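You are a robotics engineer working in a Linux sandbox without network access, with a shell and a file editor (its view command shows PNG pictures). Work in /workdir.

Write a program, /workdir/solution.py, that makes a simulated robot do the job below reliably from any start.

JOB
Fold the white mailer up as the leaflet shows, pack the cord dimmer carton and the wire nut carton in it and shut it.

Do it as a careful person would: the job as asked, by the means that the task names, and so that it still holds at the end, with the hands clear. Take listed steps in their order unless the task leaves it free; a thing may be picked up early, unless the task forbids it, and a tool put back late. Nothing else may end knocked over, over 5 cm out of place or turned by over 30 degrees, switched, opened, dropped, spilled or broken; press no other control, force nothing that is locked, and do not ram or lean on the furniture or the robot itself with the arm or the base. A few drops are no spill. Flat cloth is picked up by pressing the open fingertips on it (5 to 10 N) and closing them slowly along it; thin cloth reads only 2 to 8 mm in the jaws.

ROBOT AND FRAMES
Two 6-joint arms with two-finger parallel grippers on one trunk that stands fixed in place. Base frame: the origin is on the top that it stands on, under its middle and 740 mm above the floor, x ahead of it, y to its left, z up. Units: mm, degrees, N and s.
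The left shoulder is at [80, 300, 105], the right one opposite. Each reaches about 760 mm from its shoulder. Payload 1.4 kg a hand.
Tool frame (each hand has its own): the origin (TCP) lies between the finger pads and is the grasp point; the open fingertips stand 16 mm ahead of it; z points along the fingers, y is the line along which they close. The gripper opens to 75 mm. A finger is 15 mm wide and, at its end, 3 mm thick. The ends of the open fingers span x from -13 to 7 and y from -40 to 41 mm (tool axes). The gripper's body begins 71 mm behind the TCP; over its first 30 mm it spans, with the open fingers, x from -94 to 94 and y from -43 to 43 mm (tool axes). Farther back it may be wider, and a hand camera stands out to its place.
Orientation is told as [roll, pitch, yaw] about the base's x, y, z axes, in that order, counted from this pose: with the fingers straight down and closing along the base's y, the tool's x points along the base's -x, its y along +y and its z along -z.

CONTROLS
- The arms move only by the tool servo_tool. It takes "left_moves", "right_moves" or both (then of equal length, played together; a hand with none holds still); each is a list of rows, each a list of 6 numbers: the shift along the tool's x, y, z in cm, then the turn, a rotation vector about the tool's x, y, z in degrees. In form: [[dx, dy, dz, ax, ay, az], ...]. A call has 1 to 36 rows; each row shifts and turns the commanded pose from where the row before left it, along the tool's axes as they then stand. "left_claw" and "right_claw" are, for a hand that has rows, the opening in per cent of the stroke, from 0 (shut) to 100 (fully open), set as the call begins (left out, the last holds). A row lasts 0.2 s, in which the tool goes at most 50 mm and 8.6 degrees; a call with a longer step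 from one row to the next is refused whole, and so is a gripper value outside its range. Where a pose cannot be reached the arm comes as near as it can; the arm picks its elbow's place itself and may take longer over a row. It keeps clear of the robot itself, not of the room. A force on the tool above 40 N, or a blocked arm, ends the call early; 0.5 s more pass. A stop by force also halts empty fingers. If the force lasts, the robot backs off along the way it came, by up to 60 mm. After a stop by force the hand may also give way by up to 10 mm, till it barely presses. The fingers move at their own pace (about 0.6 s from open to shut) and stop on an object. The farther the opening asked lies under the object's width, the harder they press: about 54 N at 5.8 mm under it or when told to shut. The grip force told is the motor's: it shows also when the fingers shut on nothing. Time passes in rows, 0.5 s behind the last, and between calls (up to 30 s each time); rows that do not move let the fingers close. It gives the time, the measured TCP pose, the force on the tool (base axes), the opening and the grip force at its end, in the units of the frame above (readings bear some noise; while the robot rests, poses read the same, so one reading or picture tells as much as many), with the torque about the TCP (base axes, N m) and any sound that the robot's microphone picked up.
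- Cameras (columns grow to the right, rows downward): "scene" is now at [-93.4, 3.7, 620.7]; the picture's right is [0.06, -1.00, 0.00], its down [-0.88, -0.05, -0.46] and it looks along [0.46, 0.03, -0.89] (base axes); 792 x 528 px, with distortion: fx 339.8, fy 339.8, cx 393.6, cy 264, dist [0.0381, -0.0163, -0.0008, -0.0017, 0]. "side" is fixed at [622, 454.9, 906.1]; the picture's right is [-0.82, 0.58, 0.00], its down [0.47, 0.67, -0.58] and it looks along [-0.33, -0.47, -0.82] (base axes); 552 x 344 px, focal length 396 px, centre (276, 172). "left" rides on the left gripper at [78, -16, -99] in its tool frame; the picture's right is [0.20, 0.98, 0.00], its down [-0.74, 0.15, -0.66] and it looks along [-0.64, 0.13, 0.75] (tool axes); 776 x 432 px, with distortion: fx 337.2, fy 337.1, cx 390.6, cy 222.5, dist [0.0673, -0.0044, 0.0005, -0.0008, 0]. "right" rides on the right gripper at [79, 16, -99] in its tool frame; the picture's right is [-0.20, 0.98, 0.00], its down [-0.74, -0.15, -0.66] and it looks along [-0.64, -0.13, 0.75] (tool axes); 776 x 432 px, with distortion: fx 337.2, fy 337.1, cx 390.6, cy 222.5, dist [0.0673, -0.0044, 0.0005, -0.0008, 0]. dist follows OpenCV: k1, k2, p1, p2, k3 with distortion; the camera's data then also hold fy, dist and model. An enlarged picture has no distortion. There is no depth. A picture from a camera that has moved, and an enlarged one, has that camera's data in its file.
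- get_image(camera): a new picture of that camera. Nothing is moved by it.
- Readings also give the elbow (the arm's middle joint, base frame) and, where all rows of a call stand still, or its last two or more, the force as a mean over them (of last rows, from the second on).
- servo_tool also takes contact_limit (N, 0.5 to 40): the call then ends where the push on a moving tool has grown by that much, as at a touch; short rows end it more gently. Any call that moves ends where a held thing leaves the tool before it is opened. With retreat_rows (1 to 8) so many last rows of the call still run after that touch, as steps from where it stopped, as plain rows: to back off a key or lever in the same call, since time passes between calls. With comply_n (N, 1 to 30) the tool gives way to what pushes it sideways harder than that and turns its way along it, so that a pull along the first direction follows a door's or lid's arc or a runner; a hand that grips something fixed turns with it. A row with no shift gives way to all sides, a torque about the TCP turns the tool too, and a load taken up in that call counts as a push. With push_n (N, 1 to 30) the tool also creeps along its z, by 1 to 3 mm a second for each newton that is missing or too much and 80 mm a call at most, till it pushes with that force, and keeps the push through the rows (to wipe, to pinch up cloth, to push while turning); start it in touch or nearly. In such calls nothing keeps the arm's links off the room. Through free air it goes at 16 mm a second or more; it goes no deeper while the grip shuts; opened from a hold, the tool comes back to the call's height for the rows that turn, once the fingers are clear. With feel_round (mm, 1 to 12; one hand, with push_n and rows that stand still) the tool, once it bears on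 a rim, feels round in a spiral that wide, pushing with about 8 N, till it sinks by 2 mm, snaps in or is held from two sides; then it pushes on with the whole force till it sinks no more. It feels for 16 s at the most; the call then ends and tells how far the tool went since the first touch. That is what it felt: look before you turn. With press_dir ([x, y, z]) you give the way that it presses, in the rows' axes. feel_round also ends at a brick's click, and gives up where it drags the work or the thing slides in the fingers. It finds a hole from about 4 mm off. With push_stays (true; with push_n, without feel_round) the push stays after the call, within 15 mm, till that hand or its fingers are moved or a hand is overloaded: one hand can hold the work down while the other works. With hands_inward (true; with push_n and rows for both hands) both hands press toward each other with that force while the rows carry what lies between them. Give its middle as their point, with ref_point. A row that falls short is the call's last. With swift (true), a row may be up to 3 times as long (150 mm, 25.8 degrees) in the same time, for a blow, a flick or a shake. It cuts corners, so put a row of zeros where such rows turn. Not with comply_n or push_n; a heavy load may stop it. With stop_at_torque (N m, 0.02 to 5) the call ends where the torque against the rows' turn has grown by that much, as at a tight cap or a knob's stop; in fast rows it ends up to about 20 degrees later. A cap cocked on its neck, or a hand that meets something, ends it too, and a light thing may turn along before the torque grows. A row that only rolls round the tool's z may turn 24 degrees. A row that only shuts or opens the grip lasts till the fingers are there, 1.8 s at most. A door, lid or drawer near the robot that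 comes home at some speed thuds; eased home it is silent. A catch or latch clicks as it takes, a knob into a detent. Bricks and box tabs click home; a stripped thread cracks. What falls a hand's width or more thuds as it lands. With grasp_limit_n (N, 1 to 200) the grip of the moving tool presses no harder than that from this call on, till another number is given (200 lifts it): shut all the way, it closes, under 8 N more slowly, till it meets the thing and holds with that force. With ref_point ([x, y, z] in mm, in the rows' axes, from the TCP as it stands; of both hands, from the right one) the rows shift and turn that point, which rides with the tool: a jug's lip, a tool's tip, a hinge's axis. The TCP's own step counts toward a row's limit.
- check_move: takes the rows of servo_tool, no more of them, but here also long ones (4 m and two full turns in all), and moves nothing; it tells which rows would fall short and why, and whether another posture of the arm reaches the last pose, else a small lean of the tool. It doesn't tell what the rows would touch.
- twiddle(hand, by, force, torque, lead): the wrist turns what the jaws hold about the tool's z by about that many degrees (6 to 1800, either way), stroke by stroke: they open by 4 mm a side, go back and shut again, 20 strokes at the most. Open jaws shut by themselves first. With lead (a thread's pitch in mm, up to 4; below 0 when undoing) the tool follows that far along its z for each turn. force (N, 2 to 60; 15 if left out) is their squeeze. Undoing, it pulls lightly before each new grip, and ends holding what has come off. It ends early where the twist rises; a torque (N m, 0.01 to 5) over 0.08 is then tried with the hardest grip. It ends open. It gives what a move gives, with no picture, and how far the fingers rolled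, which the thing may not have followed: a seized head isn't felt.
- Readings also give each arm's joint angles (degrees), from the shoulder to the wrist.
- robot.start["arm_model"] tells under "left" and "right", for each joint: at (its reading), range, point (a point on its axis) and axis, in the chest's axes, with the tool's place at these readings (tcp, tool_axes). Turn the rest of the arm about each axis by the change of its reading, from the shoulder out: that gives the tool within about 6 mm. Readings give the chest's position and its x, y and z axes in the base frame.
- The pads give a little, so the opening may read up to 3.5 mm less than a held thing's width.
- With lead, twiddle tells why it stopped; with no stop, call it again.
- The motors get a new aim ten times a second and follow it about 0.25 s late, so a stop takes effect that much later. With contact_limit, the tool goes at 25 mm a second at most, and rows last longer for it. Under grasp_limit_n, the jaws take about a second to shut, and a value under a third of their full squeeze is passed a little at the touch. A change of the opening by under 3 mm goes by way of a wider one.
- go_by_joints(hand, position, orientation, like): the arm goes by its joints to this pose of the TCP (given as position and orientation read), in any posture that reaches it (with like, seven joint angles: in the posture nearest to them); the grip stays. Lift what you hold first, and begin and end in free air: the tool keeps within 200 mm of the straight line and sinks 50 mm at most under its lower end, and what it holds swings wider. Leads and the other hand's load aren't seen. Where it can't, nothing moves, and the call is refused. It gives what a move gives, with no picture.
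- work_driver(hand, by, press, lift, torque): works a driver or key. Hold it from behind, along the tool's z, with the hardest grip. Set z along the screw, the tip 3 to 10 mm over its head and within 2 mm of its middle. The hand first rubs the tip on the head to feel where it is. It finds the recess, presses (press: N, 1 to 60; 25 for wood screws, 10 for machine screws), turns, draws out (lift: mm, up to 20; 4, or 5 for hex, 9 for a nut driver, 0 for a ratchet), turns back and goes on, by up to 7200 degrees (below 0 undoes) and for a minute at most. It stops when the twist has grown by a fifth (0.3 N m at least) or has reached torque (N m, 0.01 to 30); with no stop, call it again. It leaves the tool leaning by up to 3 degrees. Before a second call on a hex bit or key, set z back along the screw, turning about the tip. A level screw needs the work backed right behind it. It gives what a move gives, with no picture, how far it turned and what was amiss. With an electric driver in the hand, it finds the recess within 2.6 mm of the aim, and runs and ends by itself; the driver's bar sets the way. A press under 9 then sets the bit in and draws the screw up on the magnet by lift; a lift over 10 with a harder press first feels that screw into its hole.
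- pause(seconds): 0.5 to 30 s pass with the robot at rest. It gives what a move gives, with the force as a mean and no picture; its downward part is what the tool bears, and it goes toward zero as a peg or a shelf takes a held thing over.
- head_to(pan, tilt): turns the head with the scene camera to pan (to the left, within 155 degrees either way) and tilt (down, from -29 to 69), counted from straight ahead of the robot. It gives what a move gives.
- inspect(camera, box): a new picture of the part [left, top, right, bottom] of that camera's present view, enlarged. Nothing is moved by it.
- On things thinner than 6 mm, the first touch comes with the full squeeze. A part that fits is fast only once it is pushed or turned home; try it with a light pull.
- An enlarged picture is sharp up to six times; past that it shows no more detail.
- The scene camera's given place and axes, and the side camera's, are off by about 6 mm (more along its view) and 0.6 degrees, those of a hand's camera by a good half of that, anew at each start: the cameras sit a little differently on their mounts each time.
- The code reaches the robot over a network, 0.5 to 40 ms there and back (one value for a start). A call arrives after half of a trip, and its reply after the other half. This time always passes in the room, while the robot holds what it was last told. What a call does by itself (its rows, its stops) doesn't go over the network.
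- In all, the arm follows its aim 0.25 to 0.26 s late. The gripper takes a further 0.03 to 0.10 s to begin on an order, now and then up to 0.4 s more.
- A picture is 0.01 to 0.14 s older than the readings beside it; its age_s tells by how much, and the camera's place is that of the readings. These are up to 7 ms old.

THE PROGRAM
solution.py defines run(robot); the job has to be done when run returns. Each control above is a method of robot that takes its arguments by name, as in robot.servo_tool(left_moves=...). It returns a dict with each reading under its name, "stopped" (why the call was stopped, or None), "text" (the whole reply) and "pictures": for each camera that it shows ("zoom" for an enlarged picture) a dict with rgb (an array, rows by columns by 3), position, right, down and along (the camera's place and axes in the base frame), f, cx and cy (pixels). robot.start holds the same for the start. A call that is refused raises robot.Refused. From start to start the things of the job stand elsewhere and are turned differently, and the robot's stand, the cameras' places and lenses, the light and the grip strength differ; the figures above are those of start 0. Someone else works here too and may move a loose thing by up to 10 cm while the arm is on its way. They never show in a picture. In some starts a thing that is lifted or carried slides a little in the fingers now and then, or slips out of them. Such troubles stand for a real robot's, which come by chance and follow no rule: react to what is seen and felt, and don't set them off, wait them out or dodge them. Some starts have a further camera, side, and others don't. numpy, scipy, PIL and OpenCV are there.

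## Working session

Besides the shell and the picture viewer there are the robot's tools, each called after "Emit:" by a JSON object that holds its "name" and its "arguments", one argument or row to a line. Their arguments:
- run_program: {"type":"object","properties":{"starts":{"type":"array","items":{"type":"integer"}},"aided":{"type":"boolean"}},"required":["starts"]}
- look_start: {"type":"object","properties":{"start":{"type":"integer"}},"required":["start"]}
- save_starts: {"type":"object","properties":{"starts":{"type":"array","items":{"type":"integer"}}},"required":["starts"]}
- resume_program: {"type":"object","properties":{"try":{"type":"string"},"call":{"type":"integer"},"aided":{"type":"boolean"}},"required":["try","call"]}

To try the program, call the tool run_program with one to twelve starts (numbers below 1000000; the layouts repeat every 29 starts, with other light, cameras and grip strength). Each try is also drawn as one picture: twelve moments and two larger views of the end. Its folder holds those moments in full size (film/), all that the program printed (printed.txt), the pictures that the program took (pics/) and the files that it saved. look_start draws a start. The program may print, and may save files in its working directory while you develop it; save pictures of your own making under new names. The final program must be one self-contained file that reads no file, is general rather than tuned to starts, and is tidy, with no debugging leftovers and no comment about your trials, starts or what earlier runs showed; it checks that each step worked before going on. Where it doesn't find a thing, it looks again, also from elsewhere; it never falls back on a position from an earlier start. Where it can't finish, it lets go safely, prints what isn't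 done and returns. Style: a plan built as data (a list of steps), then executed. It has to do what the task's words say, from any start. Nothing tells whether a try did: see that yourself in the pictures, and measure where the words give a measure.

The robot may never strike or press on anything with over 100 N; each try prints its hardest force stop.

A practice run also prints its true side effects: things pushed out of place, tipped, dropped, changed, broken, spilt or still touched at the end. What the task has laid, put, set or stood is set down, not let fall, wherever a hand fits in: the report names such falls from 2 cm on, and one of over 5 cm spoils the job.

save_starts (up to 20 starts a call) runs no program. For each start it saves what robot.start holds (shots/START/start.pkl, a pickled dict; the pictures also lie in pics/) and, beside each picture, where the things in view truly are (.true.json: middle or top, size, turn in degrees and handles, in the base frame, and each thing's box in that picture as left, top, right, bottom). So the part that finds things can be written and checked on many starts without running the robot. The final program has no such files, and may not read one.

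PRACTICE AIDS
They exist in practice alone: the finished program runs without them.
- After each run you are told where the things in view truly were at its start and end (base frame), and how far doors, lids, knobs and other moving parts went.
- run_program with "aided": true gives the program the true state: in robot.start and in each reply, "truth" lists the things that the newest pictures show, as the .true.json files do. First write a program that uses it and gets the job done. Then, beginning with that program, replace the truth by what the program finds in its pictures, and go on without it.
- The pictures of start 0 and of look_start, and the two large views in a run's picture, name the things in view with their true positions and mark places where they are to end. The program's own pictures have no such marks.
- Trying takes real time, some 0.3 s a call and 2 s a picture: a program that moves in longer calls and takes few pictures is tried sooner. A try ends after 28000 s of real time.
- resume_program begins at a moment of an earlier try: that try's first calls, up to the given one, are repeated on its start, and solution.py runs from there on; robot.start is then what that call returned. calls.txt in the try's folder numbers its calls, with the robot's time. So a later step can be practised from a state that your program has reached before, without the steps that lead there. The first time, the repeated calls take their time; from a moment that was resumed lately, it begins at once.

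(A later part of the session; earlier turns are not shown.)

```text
truly, at the end (base frame, mm): white mailer middle [299.0, -3.0, 2.0], turned -90.0 degrees; cord dimmer carton middle [296.0, -5.0, 12.0], turned -89.0 degrees; wire nut carton middle [296.0, -3.0, 30.0], turned 92.0 degrees; white mailer right wall top middle [300.0, -88.0, 64.0], turned to 94.5 degrees (shut 90.0, open 0.0); white mailer left wall top middle [299.0, 83.0, 65.0], turned to 90.4 degrees (shut 90.0, open 0.0); white mailer right outer wall middle [300.0, -91.0, 33.0], turned to 89.6 degrees (shut 90.0, open 0.0); white mailer right front ear middle [270.0, -88.0, 33.0], turned to 89.4 degrees (shut 90.0, open 0.0); white mailer left outer wall middle [299.0, 86.0, 33.0], turned to 89.6 degrees (shut 90.0, open 0.0); white mailer right inner wall middle [300.0, -84.0, 33.0], turned to 84.8 degrees (shut 90.0, open 0.0); white mailer left front ear middle [268.0, 82.0, 33.0], turned to 89.4 degrees (shut 90.0, open 0.0); white mailer right lid wing middle [301.0, -79.0, 39.0], turned to 91.2 degrees (shut 90.0, open 0.0); white mailer left inner wall middle [299.0, 79.0, 34.0], turned to 89.0 degrees (shut 90.0, open 0.0); white mailer left lid wing middle [300.0, 74.0, 39.0], turned to 90.2 degrees (shut 90.0, open 0.0); white mailer left back ear middle [327.0, 83.0, 31.0], turned to 89.5 degrees (shut 90.0, open 0.0); white mailer lid middle [300.0, -3.0, 62.0], turned to 91.4 degrees (shut 90.0, open 0.0); white mailer front wall middle [246.0, -3.0, 33.0], turned to 87.5 degrees (shut 90.0, open 0.0)
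truly, parts that move: white mailer left inner wall turns from 90 (shut) to 0 (open) degrees: -0 at the start, -0 to 109.8 on the way, 89 at the end; white mailer right front ear turns from 90 (shut) to 0 (open) degrees: -0 at the start, -48.3 to 148 on the way, 89.4 at the end; white mailer left wall top turns from 90 (shut) to 0 (open) degrees: -0 at the start, -0.7 to 98.5 on the way, 90.4 at the end; white mailer left back ear turns from 90 (shut) to 0 (open) degrees: 0 at the start, 0 to 150.6 on the way, 89.5 at the end; white mailer left lid wing turns from 90 (shut) to 0 (open) degrees: 0 at the start, -0.2 to 172 on the way, 90.2 at the end; white mailer left outer wall turns from 90 (shut) to 0 (open) degrees: -0 at the start, -1 to 90.4 on the way, 89.6 at the end; white mailer right inner wall turns from 90 (shut) to 0 (open) degrees: -0 at the start, -0 to 112.7 on the way, 84.8 at the end; white mailer right wall top turns from 90 (shut) to 0 (open) degrees: -0 at the start, -0.6 to 98.9 on the way, 94.5 at the end
raise the front wall and the back wall: the back stands at only 44 degrees; trying again
pack the wire nut carton: stopped in row 23 (right hand): the held thing left the tool; the commanded pose is now the measured one; trying again
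The mailer is folded, packed and shut.

start 226: the program ran to its end; ended at 710 s after 396 calls; force stops 1, the hardest at 40 N; side effects: none; picture: runs/090_start226/film.png
truly, at the start (base frame, mm): white mailer middle [194.0, 94.0, 2.0], turned 125.0 degrees; cord dimmer carton middle [275.0, 500.0, 9.0], turned 148.0 degrees; white mailer inside top [191.0, 92.0, 3.0], turned 125.0 degrees; wire nut carton middle [189.0, -220.0, 9.0], turned 80.0 degrees; yellow t-shirt middle [0.0, 678.0, 35.0], its own corners (two of the hem, then the upper outer ends) [[27.0, 636.0, 1.0], [-10.0, 676.0, 1.0], [27.0, 791.0, 1.0], [36.0, 708.0, 1.0]], the middle of its top edge [21.0, 710.0, 58.0], 16% lying open; white mailer left inner wall middle [303.0, -60.0, 2.0], turned to -0.0 degrees (shut 90.0, open 0.0); white mailer left wall top middle [284.0, -32.0, 2.0], turned to -0.0 degrees (shut 90.0, open 0.0); white mailer right inner wall middle [85.0, 248.0, 2.0], turned to -0.0 degrees (shut 90.0, open 0.0); white mailer right front ear middle [199.0, 229.0, 2.0], turned to -0.0 degrees (shut 90.0, open 0.0); white mailer left outer wall middle [263.0, -4.0, 2.0], turned to -0.0 degrees (shut 90.0, open 0.0); white mailer right wall top middle [105.0, 221.0, 2.0], turned to -0.0 degrees (shut 90.0, open 0.0); white mailer left back ear middle [190.0, -41.0, 2.0], turned to 0.0 degrees (shut 90.0, open 0.0); white mailer right outer wall middle [125.0, 192.0, 2.0], turned to -0.0 degrees (shut 90.0, open 0.0); white mailer left lid wing middle [118.0, -82.0, 2.0], turned to 0.0 degrees (shut 90.0, open 0.0); white mailer left front ear middle [323.0, 54.0, 2.0], turned to -0.0 degrees (shut 90.0, open 0.0); white link lead middle [52.0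, 925.0, 3.0]
truly, at the end (base frame, mm): white mailer middle [279.0, -2.0, 2.0], turned -90.0 degrees; cord dimmer carton middle [276.0, 0.0, 12.0], turned 91.0 degrees; white mailer inside top [283.0, -2.0, 3.0], turned -90.0 degrees; wire nut carton middle [274.0, -2.0, 30.0], turned 90.0 degrees; white mailer left wall top middle [280.0, 84.0, 64.0], turned to 92.3 degrees (shut 90.0, open 0.0); white mailer right wall top middle [279.0, -87.0, 64.0], turned to 94.1 degrees (shut 90.0, open 0.0); white mailer left outer wall middle [280.0, 87.0, 33.0], turned to 89.6 degrees (shut 90.0, open 0.0); white mailer right outer wall middle [279.0, -90.0, 33.0], turned to 89.6 degrees (shut 90.0, open 0.0); white mailer left front ear middle [249.0, 84.0, 33.0], turned to 89.4 degrees (shut 90.0, open 0.0); white mailer right front ear middle [249.0, -87.0, 33.0], turned to 89.4 degrees (shut 90.0, open 0.0); white mailer left inner wall middle [280.0, 80.0, 34.0], turned to 87.0 degrees (shut 90.0, open 0.0); white mailer right inner wall middle [279.0, -83.0, 33.0], turned to 85.2 degrees (shut 90.0, open 0.0); white mailer left lid wing middle [281.0, 75.0, 39.0], turned to 90.4 degrees (shut 90.0, open 0.0); white mailer right lid wing middle [281.0, -78.0, 39.0], turned to 90.7 degrees (shut 90.0, open 0.0); white mailer left back ear middle [308.0, 84.0, 31.0], turned to 89.5 degrees (shut 90.0, open 0.0); white mailer right back ear middle [307.0, -87.0, 31.0], turned to 89.5 degrees (shut 90.0, open 0.0)
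truly, parts that move: white mailer left inner wall turns from 90 (shut) to 0 (open) degrees: -0 at the start, -0.1 to 112.8 on the way, 87 at the end; white mailer left wall top turns from 90 (shut) to 0 (open) degrees: -0 at the start, -0.6 to 98.7 on the way, 92.3 at the end; white mailer right inner wall turns from 90 (shut) to 0 (open) degrees: -0 at the start, -0 to 110.7 on the way, 85.2 at the end; white mailer right front ear turns from 90 (shut) to 0 (open) degrees: -0 at the start, -48.8 to 149 on the way, 89.4 at the end; white mailer left outer wall turns from 90 (shut) to 0 (open) degrees: -0 at the start, -0.8 to 90.4 on the way, 89.6 at the end; white mailer right wall top turns from 90 (shut) to 0 (open) degrees: -0 at the start, -0.7 to 99 on the way, 94.1 at the end; white mailer left back ear turns from 90 (shut) to 0 (open) degrees: 0 at the start, -0.4 to 146.6 on the way, 89.5 at the end; white mailer right outer wall turns from 90 (shut) to 0 (open) degrees: -0 at the start, -4.6 to 90.4 on the way, 89.6 at the end
The mailer is folded, packed and shut.

start 227: the program ran to its end; ended at 733 s after 400 calls; force stops 0; side effects: none; picture: runs/090_start227/film.png
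truly, at the start (base frame, mm): white mailer middle [316.0, 48.0, 2.0], turned 67.0 degrees; cord dimmer carton middle [223.0, 492.0, 9.0], turned -128.0 degrees; white mailer inside top [313.0, 50.0, 3.0], turned 67.0 degrees; wire nut carton middle [204.0, -222.0, 9.0], turned 119.0 degrees; yellow t-shirt middle [50.0, 678.0, 35.0], its own corners (two of the hem, then the upper outer ends) [[77.0, 636.0, 1.0], [40.0, 676.0, 1.0], [77.0, 791.0, 1.0], [86.0, 708.0, 1.0]], the middle of its top edge [71.0, 710.0, 58.0], 16% lying open; white mailer left front ear middle [349.0, -83.0, 2.0], turned to -0.0 degrees (shut 90.0, open 0.0); white mailer left inner wall middle [241.0, -125.0, 2.0], turned to -0.0 degrees (shut 90.0, open 0.0); white mailer left wall top middle [255.0, -94.0, 2.0], turned to -0.0 degrees (shut 90.0, open 0.0); white mailer left outer wall middle [269.0, -62.0, 2.0], turned to -0.0 degrees (shut 90.0, open 0.0); white mailer right lid wing middle [205.0, 205.0, 2.0], turned to 0.0 degrees (shut 90.0, open 0.0); white mailer front wall middle [392.0, 16.0, 2.0], turned to 0.0 degrees (shut 90.0, open 0.0); white mailer left back ear middle [199.0, -18.0, 2.0], turned to 0.0 degrees (shut 90.0, open 0.0); white mailer right back ear middle [284.0, 179.0, 2.0], turned to 0.0 degrees (shut 90.0, open 0.0); white mailer right inner wall middle [391.0, 222.0, 2.0], turned to -0.0 degrees (shut 90.0, open 0.0); white mailer right wall top middle [378.0, 191.0, 2.0], turned to -0.0 degrees (shut 90.0, open 0.0); white mailer tuck flap middle [94.0, 144.0, 2.0], turned to -0.0 degrees (shut 90.0, open 0.0)
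truly, at the end (base frame, mm): white mailer middle [287.0, 3.0, 2.0], turned -90.0 degrees; cord dimmer carton middle [285.0, 5.0, 12.0], turned 89.0 degrees; white mailer inside top [291.0, 3.0, 3.0], turned -90.0 degrees; wire nut carton middle [284.0, 2.0, 30.0], turned 90.0 degrees; white mailer left wall top middle [288.0, 88.0, 65.0], turned to 90.4 degrees (shut 90.0, open 0.0); white mailer right wall top middle [287.0, -82.0, 64.0], turned to 94.9 degrees (shut 90.0, open 0.0); white mailer right outer wall middle [287.0, -85.0, 33.0], turned to 89.6 degrees (shut 90.0, open 0.0); white mailer left outer wall middle [288.0, 92.0, 33.0], turned to 89.6 degrees (shut 90.0, open 0.0); white mailer left front ear middle [257.0, 89.0, 33.0], turned to 89.4 degrees (shut 90.0, open 0.0); white mailer right front ear middle [256.0, -82.0, 33.0], turned to 89.4 degrees (shut 90.0, open 0.0); white mailer left inner wall middle [288.0, 85.0, 34.0], turned to 89.0 degrees (shut 90.0, open 0.0); white mailer right inner wall middle [287.0, -78.0, 33.0], turned to 84.4 degrees (shut 90.0, open 0.0); white mailer left lid wing middle [289.0, 80.0, 39.0], turned to 90.3 degrees (shut 90.0, open 0.0); white mailer right lid wing middle [288.0, -73.0, 39.0], turned to 90.9 degrees (shut 90.0, open 0.0); white mailer right back ear middle [315.0, -82.0, 31.0], turned to 89.5 degrees (shut 90.0, open 0.0); white mailer left back ear middle [316.0, 88.0, 31.0], turned to 89.5 degrees (shut 90.0, open 0.0)
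truly, parts that move: white mailer left front ear turns from 90 (shut) to 0 (open) degrees: -0 at the start, -43.8 to 148.8 on the way, 89.4 at the end; white mailer left inner wall turns from 90 (shut) to 0 (open) degrees: -0 at the start, -0.1 to 113.3 on the way, 89 at the end; white mailer left wall top turns from 90 (shut) to 0 (open) degrees: -0 at the start, -0.6 to 98.7 on the way, 90.4 at the end; white mailer left outer wall turns from 90 (shut) to 0 (open) degrees: -0 at the start, -3.1 to 90.4 on the way, 89.6 at the end; white mailer right lid wing turns from 90 (shut) to 0 (open) degrees: 0 at the start, -1 to 172 on the way, 90.9 at the end; white mailer front wall turns from 90 (shut) to 0 (open) degrees: 0 at the start, -24 to 152.5 on the way, 86.6 at the end; white mailer left back ear turns from 90 (shut) to 0 (open) degrees: 0 at the start, 0 to 148.2 on the way, 89.5 at the end; white mailer right back ear turns from 90 (shut) to 0 (open) degrees: 0 at the start, 0 to 150.9 on the way, 89.5 at the end
The mailer is folded, packed and shut.

start 228: the program ran to its end; ended at 732 s after 400 calls; force stops 0; side effects: none; picture: runs/090_start228/film.png
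truly, at the start (base frame, mm): white mailer middle [176.0, 101.0, 2.0], turned 68.0 degrees; cord dimmer carton middle [262.0, 555.0, 9.0], turned -66.0 degrees; white mailer inside top [172.0, 103.0, 3.0], turned 68.0 degrees; wire nut carton middle [188.0, -155.0, 9.0], turned -165.0 degrees; white mailer right inner wall middle [247.0, 276.0, 2.0], turned to -0.0 degrees (shut 90.0, open 0.0); white mailer right front ear middle [292.0, 170.0, 2.0], turned to -0.0 degrees (shut 90.0, open 0.0); white mailer right wall top middle [234.0, 245.0, 2.0], turned to -0.0 degrees (shut 90.0, open 0.0); white mailer right outer wall middle [221.0, 212.0, 2.0], turned to -0.0 degrees (shut 90.0, open 0.0); white mailer right back ear middle [141.0, 231.0, 2.0], turned to 0.0 degrees (shut 90.0, open 0.0); white mailer front wall middle [252.0, 70.0, 2.0], turned to 0.0 degrees (shut 90.0, open 0.0); white mailer left front ear middle [211.0, -29.0, 2.0], turned to -0.0 degrees (shut 90.0, open 0.0); white mailer right lid wing middle [61.0, 256.0, 2.0], turned to 0.0 degrees (shut 90.0, open 0.0); white mailer back wall middle [99.0, 133.0, 2.0], turned to -0.0 degrees (shut 90.0, open 0.0); white mailer left inner wall middle [105.0, -74.0, 2.0], turned to -0.0 degrees (shut 90.0, open 0.0); white mailer left wall top middle [117.0, -42.0, 2.0], turned to -0.0 degrees (shut 90.0, open 0.0); white mailer left outer wall middle [131.0, -10.0, 2.0], turned to -0.0 degrees (shut 90.0, open 0.0)
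truly, at the end (base frame, mm): white mailer middle [290.0, 4.0, 2.0], turned -92.0 degrees; cord dimmer carton middle [286.0, 2.0, 12.0], turned 87.0 degrees; white mailer inside top [294.0, 4.0, 3.0], turned -92.0 degrees; wire nut carton middle [285.0, 4.0, 30.0], turned 87.0 degrees; white mailer left wall top middle [294.0, 89.0, 64.0], turned to 92.4 degrees (shut 90.0, open 0.0); white mailer right wall top middle [286.0, -81.0, 64.0], turned to 94.9 degrees (shut 90.0, open 0.0); white mailer left outer wall middle [294.0, 93.0, 33.0], turned to 89.6 degrees (shut 90.0, open 0.0); white mailer left front ear middle [263.0, 91.0, 33.0], turned to 89.4 degrees (shut 90.0, open 0.0); white mailer right outer wall middle [286.0, -84.0, 33.0], turned to 89.6 degrees (shut 90.0, open 0.0); white mailer left inner wall middle [293.0, 86.0, 34.0], turned to 87.0 degrees (shut 90.0, open 0.0); white mailer left lid wing middle [295.0, 81.0, 39.0], turned to 90.3 degrees (shut 90.0, open 0.0); white mailer right front ear middle [256.0, -80.0, 33.0], turned to 89.4 degrees (shut 90.0, open 0.0); white mailer left back ear middle [322.0, 88.0, 31.0], turned to 89.5 degrees (shut 90.0, open 0.0); white mailer right inner wall middle [287.0, -77.0, 33.0], turned to 84.4 degrees (shut 90.0, open 0.0); white mailer right back ear middle [315.0, -82.0, 31.0], turned to 89.5 degrees (shut 90.0, open 0.0); white mailer right lid wing middle [288.0, -72.0, 39.0], turned to 91.0 degrees (shut 90.0, open 0.0)
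truly, parts that move: white mailer right inner wall turns from 90 (shut) to 0 (open) degrees: -0 at the start, -0 to 110.1 on the way, 84.4 at the end; white mailer right front ear turns from 90 (shut) to 0 (open) degrees: -0 at the start, -53.9 to 149 on the way, 89.4 at the end; white mailer right wall top turns from 90 (shut) to 0 (open) degrees: -0 at the start, -0.7 to 99 on the way, 94.9 at the end; white mailer right outer wall turns from 90 (shut) to 0 (open) degrees: -0 at the start, -4.2 to 90.4 on the way, 89.6 at the end; white mailer right back ear turns from 90 (shut) to 0 (open) degrees: 0 at the start, 0 to 150.3 on the way, 89.5 at the end; white mailer front wall turns from 90 (shut) to 0 (open) degrees: 0 at the start, -23.5 to 155.3 on the way, 87.4 at the end; white mailer left front ear turns from 90 (shut) to 0 (open) degrees: -0 at the start, -53.9 to 148.8 on the way, 89.4 at the end; white mailer right lid wing turns from 90 (shut) to 0 (open) degrees: 0 at the start, -1.5 to 172 on the way, 91 at the end
The mailer is folded, packed and shut.

start 229: the program ran to its end; ended at 746 s after 413 calls; force stops 0; side effects: none; picture: runs/090_start229/film.png
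truly, at the start (base frame, mm): white mailer middle [217.0, 127.0, 2.0], turned 105.0 degrees; cord dimmer carton middle [159.0, 532.0, 9.0], turned 47.0 degrees; white mailer inside top [213.0, 126.0, 3.0], turned 105.0 degrees; wire nut carton middle [200.0, -116.0, 9.0], turned 110.0 degrees; white mailer right front ear middle [267.0, 252.0, 2.0], turned to -0.0 degrees (shut 90.0, open 0.0); white mailer front wall middle [296.0, 149.0, 2.0], turned to 0.0 degrees (shut 90.0, open 0.0); white mailer right outer wall middle [185.0, 243.0, 2.0], turned to -0.0 degrees (shut 90.0, open 0.0); white mailer right wall top middle [175.0, 276.0, 2.0], turned to -0.0 degrees (shut 90.0, open 0.0); white mailer right inner wall middle [166.0, 309.0, 2.0], turned to -0.0 degrees (shut 90.0, open 0.0); white mailer left front ear middle [324.0, 45.0, 2.0], turned to -0.0 degrees (shut 90.0, open 0.0); white mailer left inner wall middle [267.0, -55.0, 2.0], turned to -0.0 degrees (shut 90.0, open 0.0); white mailer right back ear middle [110.0, 209.0, 2.0], turned to 0.0 degrees (shut 90.0, open 0.0); white mailer left wall top middle [258.0, -22.0, 2.0], turned to -0.0 degrees (shut 90.0, open 0.0); white mailer left outer wall middle [249.0, 11.0, 2.0], turned to -0.0 degrees (shut 90.0, open 0.0); white mailer back wall middle [137.0, 105.0, 2.0], turned to -0.0 degrees (shut 90.0, open 0.0); white mailer left back ear middle [167.0, 2.0, 2.0], turned to 0.0 degrees (shut 90.0, open 0.0)
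truly, at the end (base frame, mm): white mailer middle [270.0, 5.0, 2.0], turned -89.0 degrees; cord dimmer carton middle [267.0, 5.0, 12.0], turned -88.0 degrees; white mailer inside top [274.0, 5.0, 3.0], turned -89.0 degrees; wire nut carton middle [266.0, 5.0, 30.0], turned 90.0 degrees; white mailer left wall top middle [269.0, 90.0, 65.0], turned to 90.1 degrees (shut 90.0, open 0.0); white mailer right wall top middle [272.0, -81.0, 64.0], turned to 94.9 degrees (shut 90.0, open 0.0); white mailer left outer wall middle [268.0, 93.0, 33.0], turned to 89.6 degrees (shut 90.0, open 0.0); white mailer right outer wall middle [272.0, -84.0, 33.0], turned to 89.6 degrees (shut 90.0, open 0.0); white mailer left front ear middle [238.0, 89.0, 33.0], turned to 89.4 degrees (shut 90.0, open 0.0); white mailer left back ear middle [297.0, 90.0, 31.0], turned to 89.5 degrees (shut 90.0, open 0.0); white mailer left inner wall middle [269.0, 86.0, 34.0], turned to 89.2 degrees (shut 90.0, open 0.0); white mailer right front ear middle [242.0, -81.0, 33.0], turned to 89.4 degrees (shut 90.0, open 0.0); white mailer left lid wing middle [270.0, 81.0, 39.0], turned to 92.0 degrees (shut 90.0, open 0.0); white mailer right inner wall middle [272.0, -77.0, 33.0], turned to 84.4 degrees (shut 90.0, open 0.0); white mailer right back ear middle [300.0, -80.0, 31.0], turned to 89.5 degrees (shut 90.0, open 0.0); white mailer right lid wing middle [273.0, -72.0, 39.0], turned to 90.4 degrees (shut 90.0, open 0.0)
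truly, parts that move: white mailer right front ear turns from 90 (shut) to 0 (open) degrees: -0 at the start, -45.1 to 148.7 on the way, 89.4 at the end; white mailer front wall turns from 90 (shut) to 0 (open) degrees: 0 at the start, -22.9 to 152.8 on the way, 87 at the end; white mailer right outer wall turns from 90 (shut) to 0 (open) degrees: -0 at the start, -3.6 to 90.4 on the way, 89.6 at the end; white mailer right wall top turns from 90 (shut) to 0 (open) degrees: -0 at the start, -0.6 to 98.6 on the way, 94.9 at the end; white mailer right inner wall turns from 90 (shut) to 0 (open) degrees: -0 at the start, -0 to 112.2 on the way, 84.4 at the end; white mailer left front ear turns from 90 (shut) to 0 (open) degrees: -0 at the start, -45.1 to 148.4 on the way, 89.4 at the end; white mailer left inner wall turns from 90 (shut) to 0 (open) degrees: -0 at the start, -0 to 112.5 on the way, 89.2 at the end; white mailer right back ear turns from 90 (shut) to 0 (open) degrees: 0 at the start, 0 to 151.8 on the way, 89.5 at the end
The mailer is folded, packed and shut.

start 230: the program ran to its end; ended at 734 s after 402 calls; force stops 0; side effects: none; picture: runs/090_start230/film.png
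truly, at the start (base frame, mm): white mailer middle [267.0, 138.0, 2.0], turned 82.0 degrees; cord dimmer carton middle [170.0, 648.0, 9.0], turned -107.0 degrees; white mailer inside top [263.0, 139.0, 3.0], turned 82.0 degrees; wire nut carton middle [123.0, -71.0, 9.0], turned 157.0 degrees; white mailer right front ear middle [362.0, 234.0, 2.0], turned to -0.0 degrees (shut 90.0, open 0.0); white mailer right inner wall middle [292.0, 326.0, 2.0], turned to -0.0 degrees (shut 90.0, open 0.0); white mailer right wall top middle [287.0, 292.0, 2.0], turned to -0.0 degrees (shut 90.0, open 0.0); white mailer right outer wall middle [283.0, 257.0, 2.0], turned to -0.0 degrees (shut 90.0, open 0.0); white mailer front wall middle [349.0, 128.0, 2.0], turned to 0.0 degrees (shut 90.0, open 0.0); white mailer right back ear middle [200.0, 256.0, 2.0], turned to 0.0 degrees (shut 90.0, open 0.0); white mailer back wall middle [184.0, 149.0, 2.0], turned to -0.0 degrees (shut 90.0, open 0.0); white mailer left front ear middle [334.0, 21.0, 2.0], turned to -0.0 degrees (shut 90.0, open 0.0); white mailer right lid wing middle [117.0, 259.0, 2.0], turned to 0.0 degrees (shut 90.0, open 0.0); white mailer left inner wall middle [242.0, -49.0, 2.0], turned to -0.0 degrees (shut 90.0, open 0.0); white mailer left outer wall middle [251.0, 19.0, 2.0], turned to -0.0 degrees (shut 90.0, open 0.0); white mailer left wall top middle [247.0, -15.0, 2.0], turned to -0.0 degrees (shut 90.0, open 0.0)
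truly, at the end (base frame, mm): white mailer middle [286.0, 1.0, 2.0], turned -92.0 degrees; cord dimmer carton middle [280.0, 0.0, 12.0], turned 89.0 degrees; white mailer inside top [290.0, 1.0, 3.0], turned -92.0 degrees; wire nut carton middle [284.0, 3.0, 30.0], turned -91.0 degrees; white mailer right wall top middle [284.0, -84.0, 64.0], turned to 94.1 degrees (shut 90.0, open 0.0); white mailer left wall top middle [289.0, 86.0, 65.0], turned to 90.4 degrees (shut 90.0, open 0.0); white mailer right outer wall middle [283.0, -87.0, 33.0], turned to 89.6 degrees (shut 90.0, open 0.0); white mailer left outer wall middle [289.0, 90.0, 33.0], turned to 89.6 degrees (shut 90.0, open 0.0); white mailer left front ear middle [258.0, 87.0, 33.0], turned to 89.4 degrees (shut 90.0, open 0.0); white mailer right front ear middle [252.0, -83.0, 33.0], turned to 89.4 degrees (shut 90.0, open 0.0); white mailer right inner wall middle [284.0, -80.0, 33.0], turned to 85.2 degrees (shut 90.0, open 0.0); white mailer right back ear middle [312.0, -85.0, 31.0], turned to 89.5 degrees (shut 90.0, open 0.0); white mailer left inner wall middle [289.0, 82.0, 34.0], turned to 89.0 degrees (shut 90.0, open 0.0); white mailer right lid wing middle [285.0, -76.0, 39.0], turned to 90.9 degrees (shut 90.0, open 0.0); white mailer left lid wing middle [290.0, 78.0, 39.0], turned to 90.5 degrees (shut 90.0, open 0.0); white mailer left back ear middle [317.0, 85.0, 31.0], turned to 89.5 degrees (shut 90.0, open 0.0)
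truly, parts that move: white mailer right front ear turns from 90 (shut) to 0 (open) degrees: -0 at the start, -36.2 to 149 on the way, 89.4 at the end; white mailer right inner wall turns from 90 (shut) to 0 (open) degrees: -0 at the start, -0 to 111.8 on the way, 85.2 at the end; white mailer right wall top turns from 90 (shut) to 0 (open) degrees: -0 at the start, -0.7 to 98.9 on the way, 94.1 at the end; white mailer right outer wall turns from 90 (shut) to 0 (open) degrees: -0 at the start, -3.8 to 90.4 on the way, 89.6 at the end; white mailer front wall turns from 90 (shut) to 0 (open) degrees: 0 at the start, -23.2 to 150.6 on the way, 85.9 at the end; white mailer right back ear turns from 90 (shut) to 0 (open) degrees: 0 at the start, 0 to 150.6 on the way, 89.5 at the end; white mailer back wall turns from 90 (shut) to 0 (open) degrees: -0 at the start, -0 to 138 on the way, 91.2 at the end; white mailer left front ear turns from 90 (shut) to 0 (open) degrees: -0 at the start, -36.2 to 149 on the way, 89.4 at the end
The mailer is folded, packed and shut.

start 231: the program ran to its end; ended at 752 s after 416 calls; force stops 0; side effects: none; picture: runs/090_start231/film.png
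truly, at the start (base frame, mm): white mailer middle [248.0, 207.0, 2.0], turned 58.0 degrees; cord dimmer carton middle [266.0, 563.0, 9.0], turned -130.0 degrees; white mailer inside top [244.0, 209.0, 3.0], turned 58.0 degrees; wire nut carton middle [136.0, -90.0, 9.0], turned -134.0 degrees; white mailer right front ear middle [374.0, 256.0, 2.0], turned to -0.0 degrees (shut 90.0, open 0.0); white mailer right wall top middle [329.0, 339.0, 2.0], turned to -0.0 degrees (shut 90.0, open 0.0); white mailer right inner wall middle [347.0, 368.0, 2.0], turned to -0.0 degrees (shut 90.0, open 0.0); white mailer right outer wall middle [311.0, 309.0, 2.0], turned to -0.0 degrees (shut 90.0, open 0.0); white mailer front wall middle [318.0, 164.0, 2.0], turned to 0.0 degrees (shut 90.0, open 0.0); white mailer right back ear middle [235.0, 342.0, 2.0], turned to 0.0 degrees (shut 90.0, open 0.0); white mailer back wall middle [177.0, 251.0, 2.0], turned to -0.0 degrees (shut 90.0, open 0.0); white mailer right lid wing middle [161.0, 379.0, 2.0], turned to 0.0 degrees (shut 90.0, open 0.0); white mailer left front ear middle [260.0, 73.0, 2.0], turned to -0.0 degrees (shut 90.0, open 0.0); white mailer left outer wall middle [184.0, 105.0, 2.0], turned to -0.0 degrees (shut 90.0, open 0.0); white mailer lid middle [108.0, 294.0, 2.0], turned to -0.0 degrees (shut 90.0, open 0.0); white mailer left back ear middle [122.0, 159.0, 2.0], turned to 0.0 degrees (shut 90.0, open 0.0)
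truly, at the end (base frame, mm): white mailer middle [300.0, 0.0, 2.0], turned -93.0 degrees; cord dimmer carton middle [297.0, 2.0, 12.0], turned 88.0 degrees; white mailer inside top [304.0, 0.0, 3.0], turned -93.0 degrees; wire nut carton middle [296.0, 0.0, 30.0], turned -92.0 degrees; white mailer left wall top middle [304.0, 85.0, 64.0], turned to 91.3 degrees (shut 90.0, open 0.0); white mailer right wall top middle [296.0, -85.0, 64.0], turned to 94.9 degrees (shut 90.0, open 0.0); white mailer left front ear middle [273.0, 87.0, 33.0], turned to 89.4 degrees (shut 90.0, open 0.0); white mailer left outer wall middle [304.0, 89.0, 33.0], turned to 89.6 degrees (shut 90.0, open 0.0); white mailer right outer wall middle [296.0, -88.0, 33.0], turned to 89.6 degrees (shut 90.0, open 0.0); white mailer right front ear middle [265.0, -83.0, 33.0], turned to 89.4 degrees (shut 90.0, open 0.0); white mailer left inner wall middle [304.0, 82.0, 34.0], turned to 88.0 degrees (shut 90.0, open 0.0); white mailer left lid wing middle [305.0, 77.0, 39.0], turned to 90.4 degrees (shut 90.0, open 0.0); white mailer right inner wall middle [296.0, -81.0, 33.0], turned to 84.4 degrees (shut 90.0, open 0.0); white mailer right back ear middle [324.0, -86.0, 31.0], turned to 89.5 degrees (shut 90.0, open 0.0); white mailer right lid wing middle [298.0, -76.0, 39.0], turned to 91.8 degrees (shut 90.0, open 0.0); white mailer left back ear middle [332.0, 84.0, 31.0], turned to 89.5 degrees (shut 90.0, open 0.0)
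truly, parts that move: white mailer right front ear turns from 90 (shut) to 0 (open) degrees: -0 at the start, -44.2 to 148.9 on the way, 89.4 at the end; white mailer right wall top turns from 90 (shut) to 0 (open) degrees: -0 at the start, -0.8 to 99 on the way, 94.9 at the end; white mailer right inner wall turns from 90 (shut) to 0 (open) degrees: -0 at the start, -0.1 to 110.4 on the way, 84.4 at the end; white mailer right outer wall turns from 90 (shut) to 0 (open) degrees: -0 at the start, -4.4 to 90.4 on the way, 89.6 at the end; white mailer front wall turns from 90 (shut) to 0 (open) degrees: 0 at the start, -25.9 to 152.6 on the way, 86.5 at the end; white mailer right back ear turns from 90 (shut) to 0 (open) degrees: 0 at the start, 0 to 152.3 on the way, 89.5 at the end; white mailer back wall turns from 90 (shut) to 0 (open) degrees: -0 at the start, -0 to 138.3 on the way, 91.2 at the end; white mailer right lid wing turns from 90 (shut) to 0 (open) degrees: 0 at the start, -0.9 to 172 on the way, 91.8 at the end
The mailer is folded, packed and shut.

start 232: the program ran to its end; ended at 760 s after 431 calls; force stops 0; side effects: none; picture: runs/090_start232/film.png
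truly, at the start (base frame, mm): white mailer middle [172.0, 8.0, 2.0], turned 101.0 degrees; cord dimmer carton middle [195.0, 359.0, 9.0], turned -64.0 degrees; white mailer inside top [168.0, 7.0, 3.0], turned 101.0 degrees; wire nut carton middle [300.0, -334.0, 9.0], turned -130.0 degrees; white mailer left inner wall middle [209.0, -177.0, 2.0], turned to -0.0 degrees (shut 90.0, open 0.0); white mailer right front ear middle [232.0, 129.0, 2.0], turned to -0.0 degrees (shut 90.0, open 0.0); white mailer left wall top middle [202.0, -144.0, 2.0], turned to -0.0 degrees (shut 90.0, open 0.0); white mailer left front ear middle [273.0, -82.0, 2.0], turned to -0.0 degrees (shut 90.0, open 0.0); white mailer left outer wall middle [195.0, -110.0, 2.0], turned to -0.0 degrees (shut 90.0, open 0.0); white mailer right inner wall middle [136.0, 193.0, 2.0], turned to -0.0 degrees (shut 90.0, open 0.0); white mailer right wall top middle [142.0, 160.0, 2.0], turned to -0.0 degrees (shut 90.0, open 0.0); white mailer right outer wall middle [149.0, 126.0, 2.0], turned to -0.0 degrees (shut 90.0, open 0.0); white mailer front wall middle [253.0, 24.0, 2.0], turned to 0.0 degrees (shut 90.0, open 0.0); white mailer left back ear middle [113.0, -113.0, 2.0], turned to 0.0 degrees (shut 90.0, open 0.0); white mailer right back ear middle [71.0, 98.0, 2.0], turned to 0.0 degrees (shut 90.0, open 0.0); white mailer left lid wing middle [30.0, -122.0, 2.0], turned to 0.0 degrees (shut 90.0, open 0.0)
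truly, at the end (base frame, mm): white mailer middle [286.0, -1.0, 2.0], turned -90.0 degrees; cord dimmer carton middle [284.0, -2.0, 12.0], turned -90.0 degrees; white mailer inside top [290.0, -1.0, 3.0], turned -90.0 degrees; white mailer right wall top middle [286.0, -86.0, 64.0], turned to 94.9 degrees (shut 90.0, open 0.0); white mailer left wall top middle [287.0, 84.0, 64.0], turned to 92.3 degrees (shut 90.0, open 0.0); white mailer right outer wall middle [286.0, -90.0, 33.0], turned to 89.6 degrees (shut 90.0, open 0.0); white mailer left outer wall middle [287.0, 87.0, 33.0], turned to 89.6 degrees (shut 90.0, open 0.0); white mailer right front ear middle [256.0, -86.0, 33.0], turned to 89.4 degrees (shut 90.0, open 0.0); white mailer left front ear middle [256.0, 84.0, 33.0], turned to 89.4 degrees (shut 90.0, open 0.0); white mailer right inner wall middle [286.0, -83.0, 33.0], turned to 84.4 degrees (shut 90.0, open 0.0); white mailer right lid wing middle [288.0, -78.0, 39.0], turned to 90.8 degrees (shut 90.0, open 0.0); white mailer left inner wall middle [287.0, 80.0, 34.0], turned to 87.0 degrees (shut 90.0, open 0.0); white mailer right back ear middle [314.0, -86.0, 31.0], turned to 89.5 degrees (shut 90.0, open 0.0); white mailer left lid wing middle [288.0, 76.0, 39.0], turned to 90.5 degrees (shut 90.0, open 0.0); white mailer left back ear middle [315.0, 84.0, 31.0], turned to 89.5 degrees (shut 90.0, open 0.0); white mailer lid middle [287.0, -1.0, 62.0], turned to 91.4 degrees (shut 90.0, open 0.0)
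truly, parts that move: white mailer left inner wall turns from 90 (shut) to 0 (open) degrees: -0 at the start, -0 to 111.1 on the way, 87 at the end; white mailer right front ear turns from 90 (shut) to 0 (open) degrees: -0 at the start, -45.7 to 148.7 on the way, 89.4 at the end; white mailer left wall top turns from 90 (shut) to 0 (open) degrees: -0 at the start, -0.7 to 99 on the way, 92.3 at the end; white mailer left front ear turns from 90 (shut) to 0 (open) degrees: -0 at the start, -45.7 to 148.9 on the way, 89.4 at the end; white mailer left outer wall turns from 90 (shut) to 0 (open) degrees: -0 at the start, -0.6 to 90.4 on the way, 89.6 at the end; white mailer right inner wall turns from 90 (shut) to 0 (open) degrees: -0 at the start, -0 to 109.9 on the way, 84.4 at the end; white mailer right wall top turns from 90 (shut) to 0 (open) degrees: -0 at the start, -0.6 to 98.8 on the way, 94.9 at the end; white mailer right outer wall turns from 90 (shut) to 0 (open) degrees: -0 at the start, -4 to 90.4 on the way, 89.6 at the end
pack the wire nut carton: stopped in row 7 (right hand): the held thing left the tool; the commanded pose is now the measured one; trying again
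pack the wire nut carton: stopped in row 10 (right hand): the held thing left the tool; the commanded pose is now the measured one; trying again
The mailer is folded, packed and shut.

start 233: the program ran to its end; ended at 739 s after 410 calls; force stops 2, the hardest at 40 N; side effects: none; picture: runs/090_start233/film.png
truly, at the start (base frame, mm): white mailer middle [296.0, 7.0, 2.0], turned 95.0 degrees; cord dimmer carton middle [250.0, 429.0, 9.0], turned 46.0 degrees; white mailer inside top [292.0, 7.0, 3.0], turned 95.0 degrees; wire nut carton middle [250.0, -322.0, 9.0], turned -56.0 degrees; white mailer left inner wall middle [314.0, -181.0, 2.0], turned to -0.0 degrees (shut 90.0, open 0.0); white mailer left wall top middle [311.0, -147.0, 2.0], turned to -0.0 degrees (shut 90.0, open 0.0); yellow t-shirt middle [50.0, 578.0, 35.0], its own corners (two of the hem, then the upper outer ends) [[77.0, 536.0, 1.0], [40.0, 576.0, 1.0], [77.0, 691.0, 1.0], [86.0, 608.0, 1.0]], the middle of its top edge [71.0, 610.0, 58.0], 16% lying open; white mailer left front ear middle [388.0, -92.0, 2.0], turned to -0.0 degrees (shut 90.0, open 0.0); white mailer left outer wall middle [308.0, -112.0, 2.0], turned to -0.0 degrees (shut 90.0, open 0.0); white mailer left back ear middle [225.0, -108.0, 2.0], turned to 0.0 degrees (shut 90.0, open 0.0); white mailer right inner wall middle [278.0, 195.0, 2.0], turned to -0.0 degrees (shut 90.0, open 0.0); white mailer front wall middle [378.0, 15.0, 2.0], turned to 0.0 degrees (shut 90.0, open 0.0); white mailer left lid wing middle [142.0, -108.0, 2.0], turned to 0.0 degrees (shut 90.0, open 0.0); white mailer right wall top middle [281.0, 161.0, 2.0], turned to -0.0 degrees (shut 90.0, open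 0.0); white mailer back wall middle [213.0, -1.0, 2.0], turned to -0.0 degrees (shut 90.0, open 0.0); white mailer right outer wall middle [285.0, 127.0, 2.0], turned to -0.0 degrees (shut 90.0, open 0.0)
truly, at the end (base frame, mm): white mailer middle [297.0, 0.0, 2.0], turned -93.0 degrees; cord dimmer carton middle [295.0, 1.0, 12.0], turned -92.0 degrees; white mailer inside top [301.0, 0.0, 3.0], turned -93.0 degrees; wire nut carton middle [293.0, 2.0, 30.0], turned 89.0 degrees; white mailer left wall top middle [300.0, 85.0, 64.0], turned to 92.3 degrees (shut 90.0, open 0.0); white mailer right wall top middle [293.0, -85.0, 64.0], turned to 94.8 degrees (shut 90.0, open 0.0); white mailer left outer wall middle [300.0, 88.0, 33.0], turned to 89.6 degrees (shut 90.0, open 0.0); white mailer left front ear middle [270.0, 86.0, 33.0], turned to 89.4 degrees (shut 90.0, open 0.0); white mailer right outer wall middle [293.0, -89.0, 33.0], turned to 89.6 degrees (shut 90.0, open 0.0); white mailer right front ear middle [262.0, -84.0, 33.0], turned to 89.4 degrees (shut 90.0, open 0.0); white mailer left inner wall middle [300.0, 81.0, 34.0], turned to 87.0 degrees (shut 90.0, open 0.0); white mailer left lid wing middle [302.0, 77.0, 39.0], turned to 90.3 degrees (shut 90.0, open 0.0); white mailer right inner wall middle [293.0, -82.0, 33.0], turned to 84.5 degrees (shut 90.0, open 0.0); white mailer right lid wing middle [295.0, -77.0, 39.0], turned to 90.6 degrees (shut 90.0, open 0.0); white mailer right back ear middle [321.0, -86.0, 31.0], turned to 89.5 degrees (shut 90.0, open 0.0); white mailer left back ear middle [329.0, 84.0, 31.0], turned to 89.5 degrees (shut 90.0, open 0.0)
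truly, parts that move: white mailer left inner wall turns from 90 (shut) to 0 (open) degrees: -0 at the start, -0.1 to 112.1 on the way, 87 at the end; white mailer left wall top turns from 90 (shut) to 0 (open) degrees: -0 at the start, -0.8 to 98.1 on the way, 92.3 at the end; white mailer left front ear turns from 90 (shut) to 0 (open) degrees: -0 at the start, -49.2 to 148.5 on the way, 89.4 at the end; white mailer left outer wall turns from 90 (shut) to 0 (open) degrees: -0 at the start, -1.5 to 90.4 on the way, 89.6 at the end; white mailer left back ear turns from 90 (shut) to 0 (open) degrees: 0 at the start, 0 to 147 on the way, 89.5 at the end; white mailer right inner wall turns from 90 (shut) to 0 (open) degrees: -0 at the start, -0 to 112.9 on the way, 84.5 at the end; white mailer front wall turns from 90 (shut) to 0 (open) degrees: 0 at the start, -25.8 to 154 on the way, 86.8 at the end; white mailer left lid wing turns from 90 (shut) to 0 (open) degrees: 0 at the start, -0.6 to 172 on the way, 90.3 at the end
draw the blank between the hands: stopped in row 7 (left hand): the force on the tool passed its limit at 40 N (the readings are from after the stop); the commanded pose is now the measured one; trying again
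The mailer is folded, packed and shut.

start 234: the program ran to its end; ended at 745 s after 396 calls; force stops 0; side effects: none; picture: runs/090_start234/film.png
truly, at the start (base frame, mm): white mailer middle [205.0, 102.0, 2.0], turned 120.0 degrees; cord dimmer carton middle [257.0, 592.0, 9.0], turned -60.0 degrees; white mailer inside top [201.0, 100.0, 3.0], turned 120.0 degrees; wire nut carton middle [238.0, -100.0, 9.0], turned -57.0 degrees; white mailer right front ear middle [222.0, 235.0, 2.0], turned to -0.0 degrees (shut 90.0, open 0.0); white mailer front wall middle [276.0, 143.0, 2.0], turned to 0.0 degrees (shut 90.0, open 0.0); white mailer left front ear middle [329.0, 49.0, 2.0], turned to -0.0 degrees (shut 90.0, open 0.0); white mailer left inner wall middle [298.0, -62.0, 2.0], turned to -0.0 degrees (shut 90.0, open 0.0); white mailer right outer wall middle [145.0, 206.0, 2.0], turned to -0.0 degrees (shut 90.0, open 0.0); white mailer right wall top middle [128.0, 236.0, 2.0], turned to -0.0 degrees (shut 90.0, open 0.0); white mailer right inner wall middle [111.0, 265.0, 2.0], turned to -0.0 degrees (shut 90.0, open 0.0); white mailer left wall top middle [281.0, -33.0, 2.0], turned to -0.0 degrees (shut 90.0, open 0.0); white mailer left outer wall middle [264.0, -3.0, 2.0], turned to -0.0 degrees (shut 90.0, open 0.0); white mailer left back ear middle [187.0, -32.0, 2.0], turned to 0.0 degrees (shut 90.0, open 0.0); white mailer right back ear middle [80.0, 154.0, 2.0], turned to 0.0 degrees (shut 90.0, open 0.0); white mailer back wall middle [132.0, 60.0, 2.0], turned to -0.0 degrees (shut 90.0, open 0.0)
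truly, at the end (base frame, mm): white mailer middle [298.0, -1.0, 2.0], turned -90.0 degrees; cord dimmer carton middle [295.0, -1.0, 12.0], turned 90.0 degrees; white mailer inside top [302.0, -1.0, 3.0], turned -90.0 degrees; wire nut carton middle [293.0, -1.0, 30.0], turned 89.0 degrees; white mailer left wall top middle [298.0, 84.0, 64.0], turned to 92.4 degrees (shut 90.0, open 0.0); white mailer right wall top middle [297.0, -86.0, 64.0], turned to 94.2 degrees (shut 90.0, open 0.0); white mailer left outer wall middle [298.0, 88.0, 33.0], turned to 89.6 degrees (shut 90.0, open 0.0); white mailer left front ear middle [267.0, 84.0, 33.0], turned to 89.4 degrees (shut 90.0, open 0.0); white mailer left inner wall middle [298.0, 81.0, 34.0], turned to 86.9 degrees (shut 90.0, open 0.0); white mailer right outer wall middle [297.0, -89.0, 33.0], turned to 89.6 degrees (shut 90.0, open 0.0); white mailer left lid wing middle [300.0, 76.0, 39.0], turned to 90.7 degrees (shut 90.0, open 0.0); white mailer right front ear middle [266.0, -86.0, 33.0], turned to 89.4 degrees (shut 90.0, open 0.0); white mailer left back ear middle [326.0, 84.0, 31.0], turned to 89.5 degrees (shut 90.0, open 0.0); white mailer right inner wall middle [297.0, -82.0, 33.0], turned to 85.2 degrees (shut 90.0, open 0.0); white mailer right lid wing middle [299.0, -77.0, 39.0], turned to 90.8 degrees (shut 90.0, open 0.0); white mailer right back ear middle [325.0, -86.0, 31.0], turned to 89.5 degrees (shut 90.0, open 0.0)
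truly, parts that move: white mailer right front ear turns from 90 (shut) to 0 (open) degrees: -0 at the start, -38.9 to 148.8 on the way, 89.4 at the end; white mailer front wall turns from 90 (shut) to 0 (open) degrees: 0 at the start, -25.5 to 151.2 on the way, 86.5 at the end; white mailer left front ear turns from 90 (shut) to 0 (open) degrees: -0 at the start, -38.9 to 148.9 on the way, 89.4 at the end; white mailer left inner wall turns from 90 (shut) to 0 (open) degrees: -0 at the start, -0 to 112.7 on the way, 86.9 at the end; white mailer right outer wall turns from 90 (shut) to 0 (open) degrees: -0 at the start, -4.4 to 90.4 on the way, 89.6 at the end; white mailer right wall top turns from 90 (shut) to 0 (open) degrees: -0 at the start, -0.7 to 98.6 on the way, 94.2 at the end; white mailer right inner wall turns from 90 (shut) to 0 (open) degrees: -0 at the start, -0 to 109.6 on the way, 85.2 at the end; white mailer left wall top turns from 90 (shut) to 0 (open) degrees: -0 at the start, -0.7 to 99.1 on the way, 92.4 at the end
The mailer is folded, packed and shut.
```

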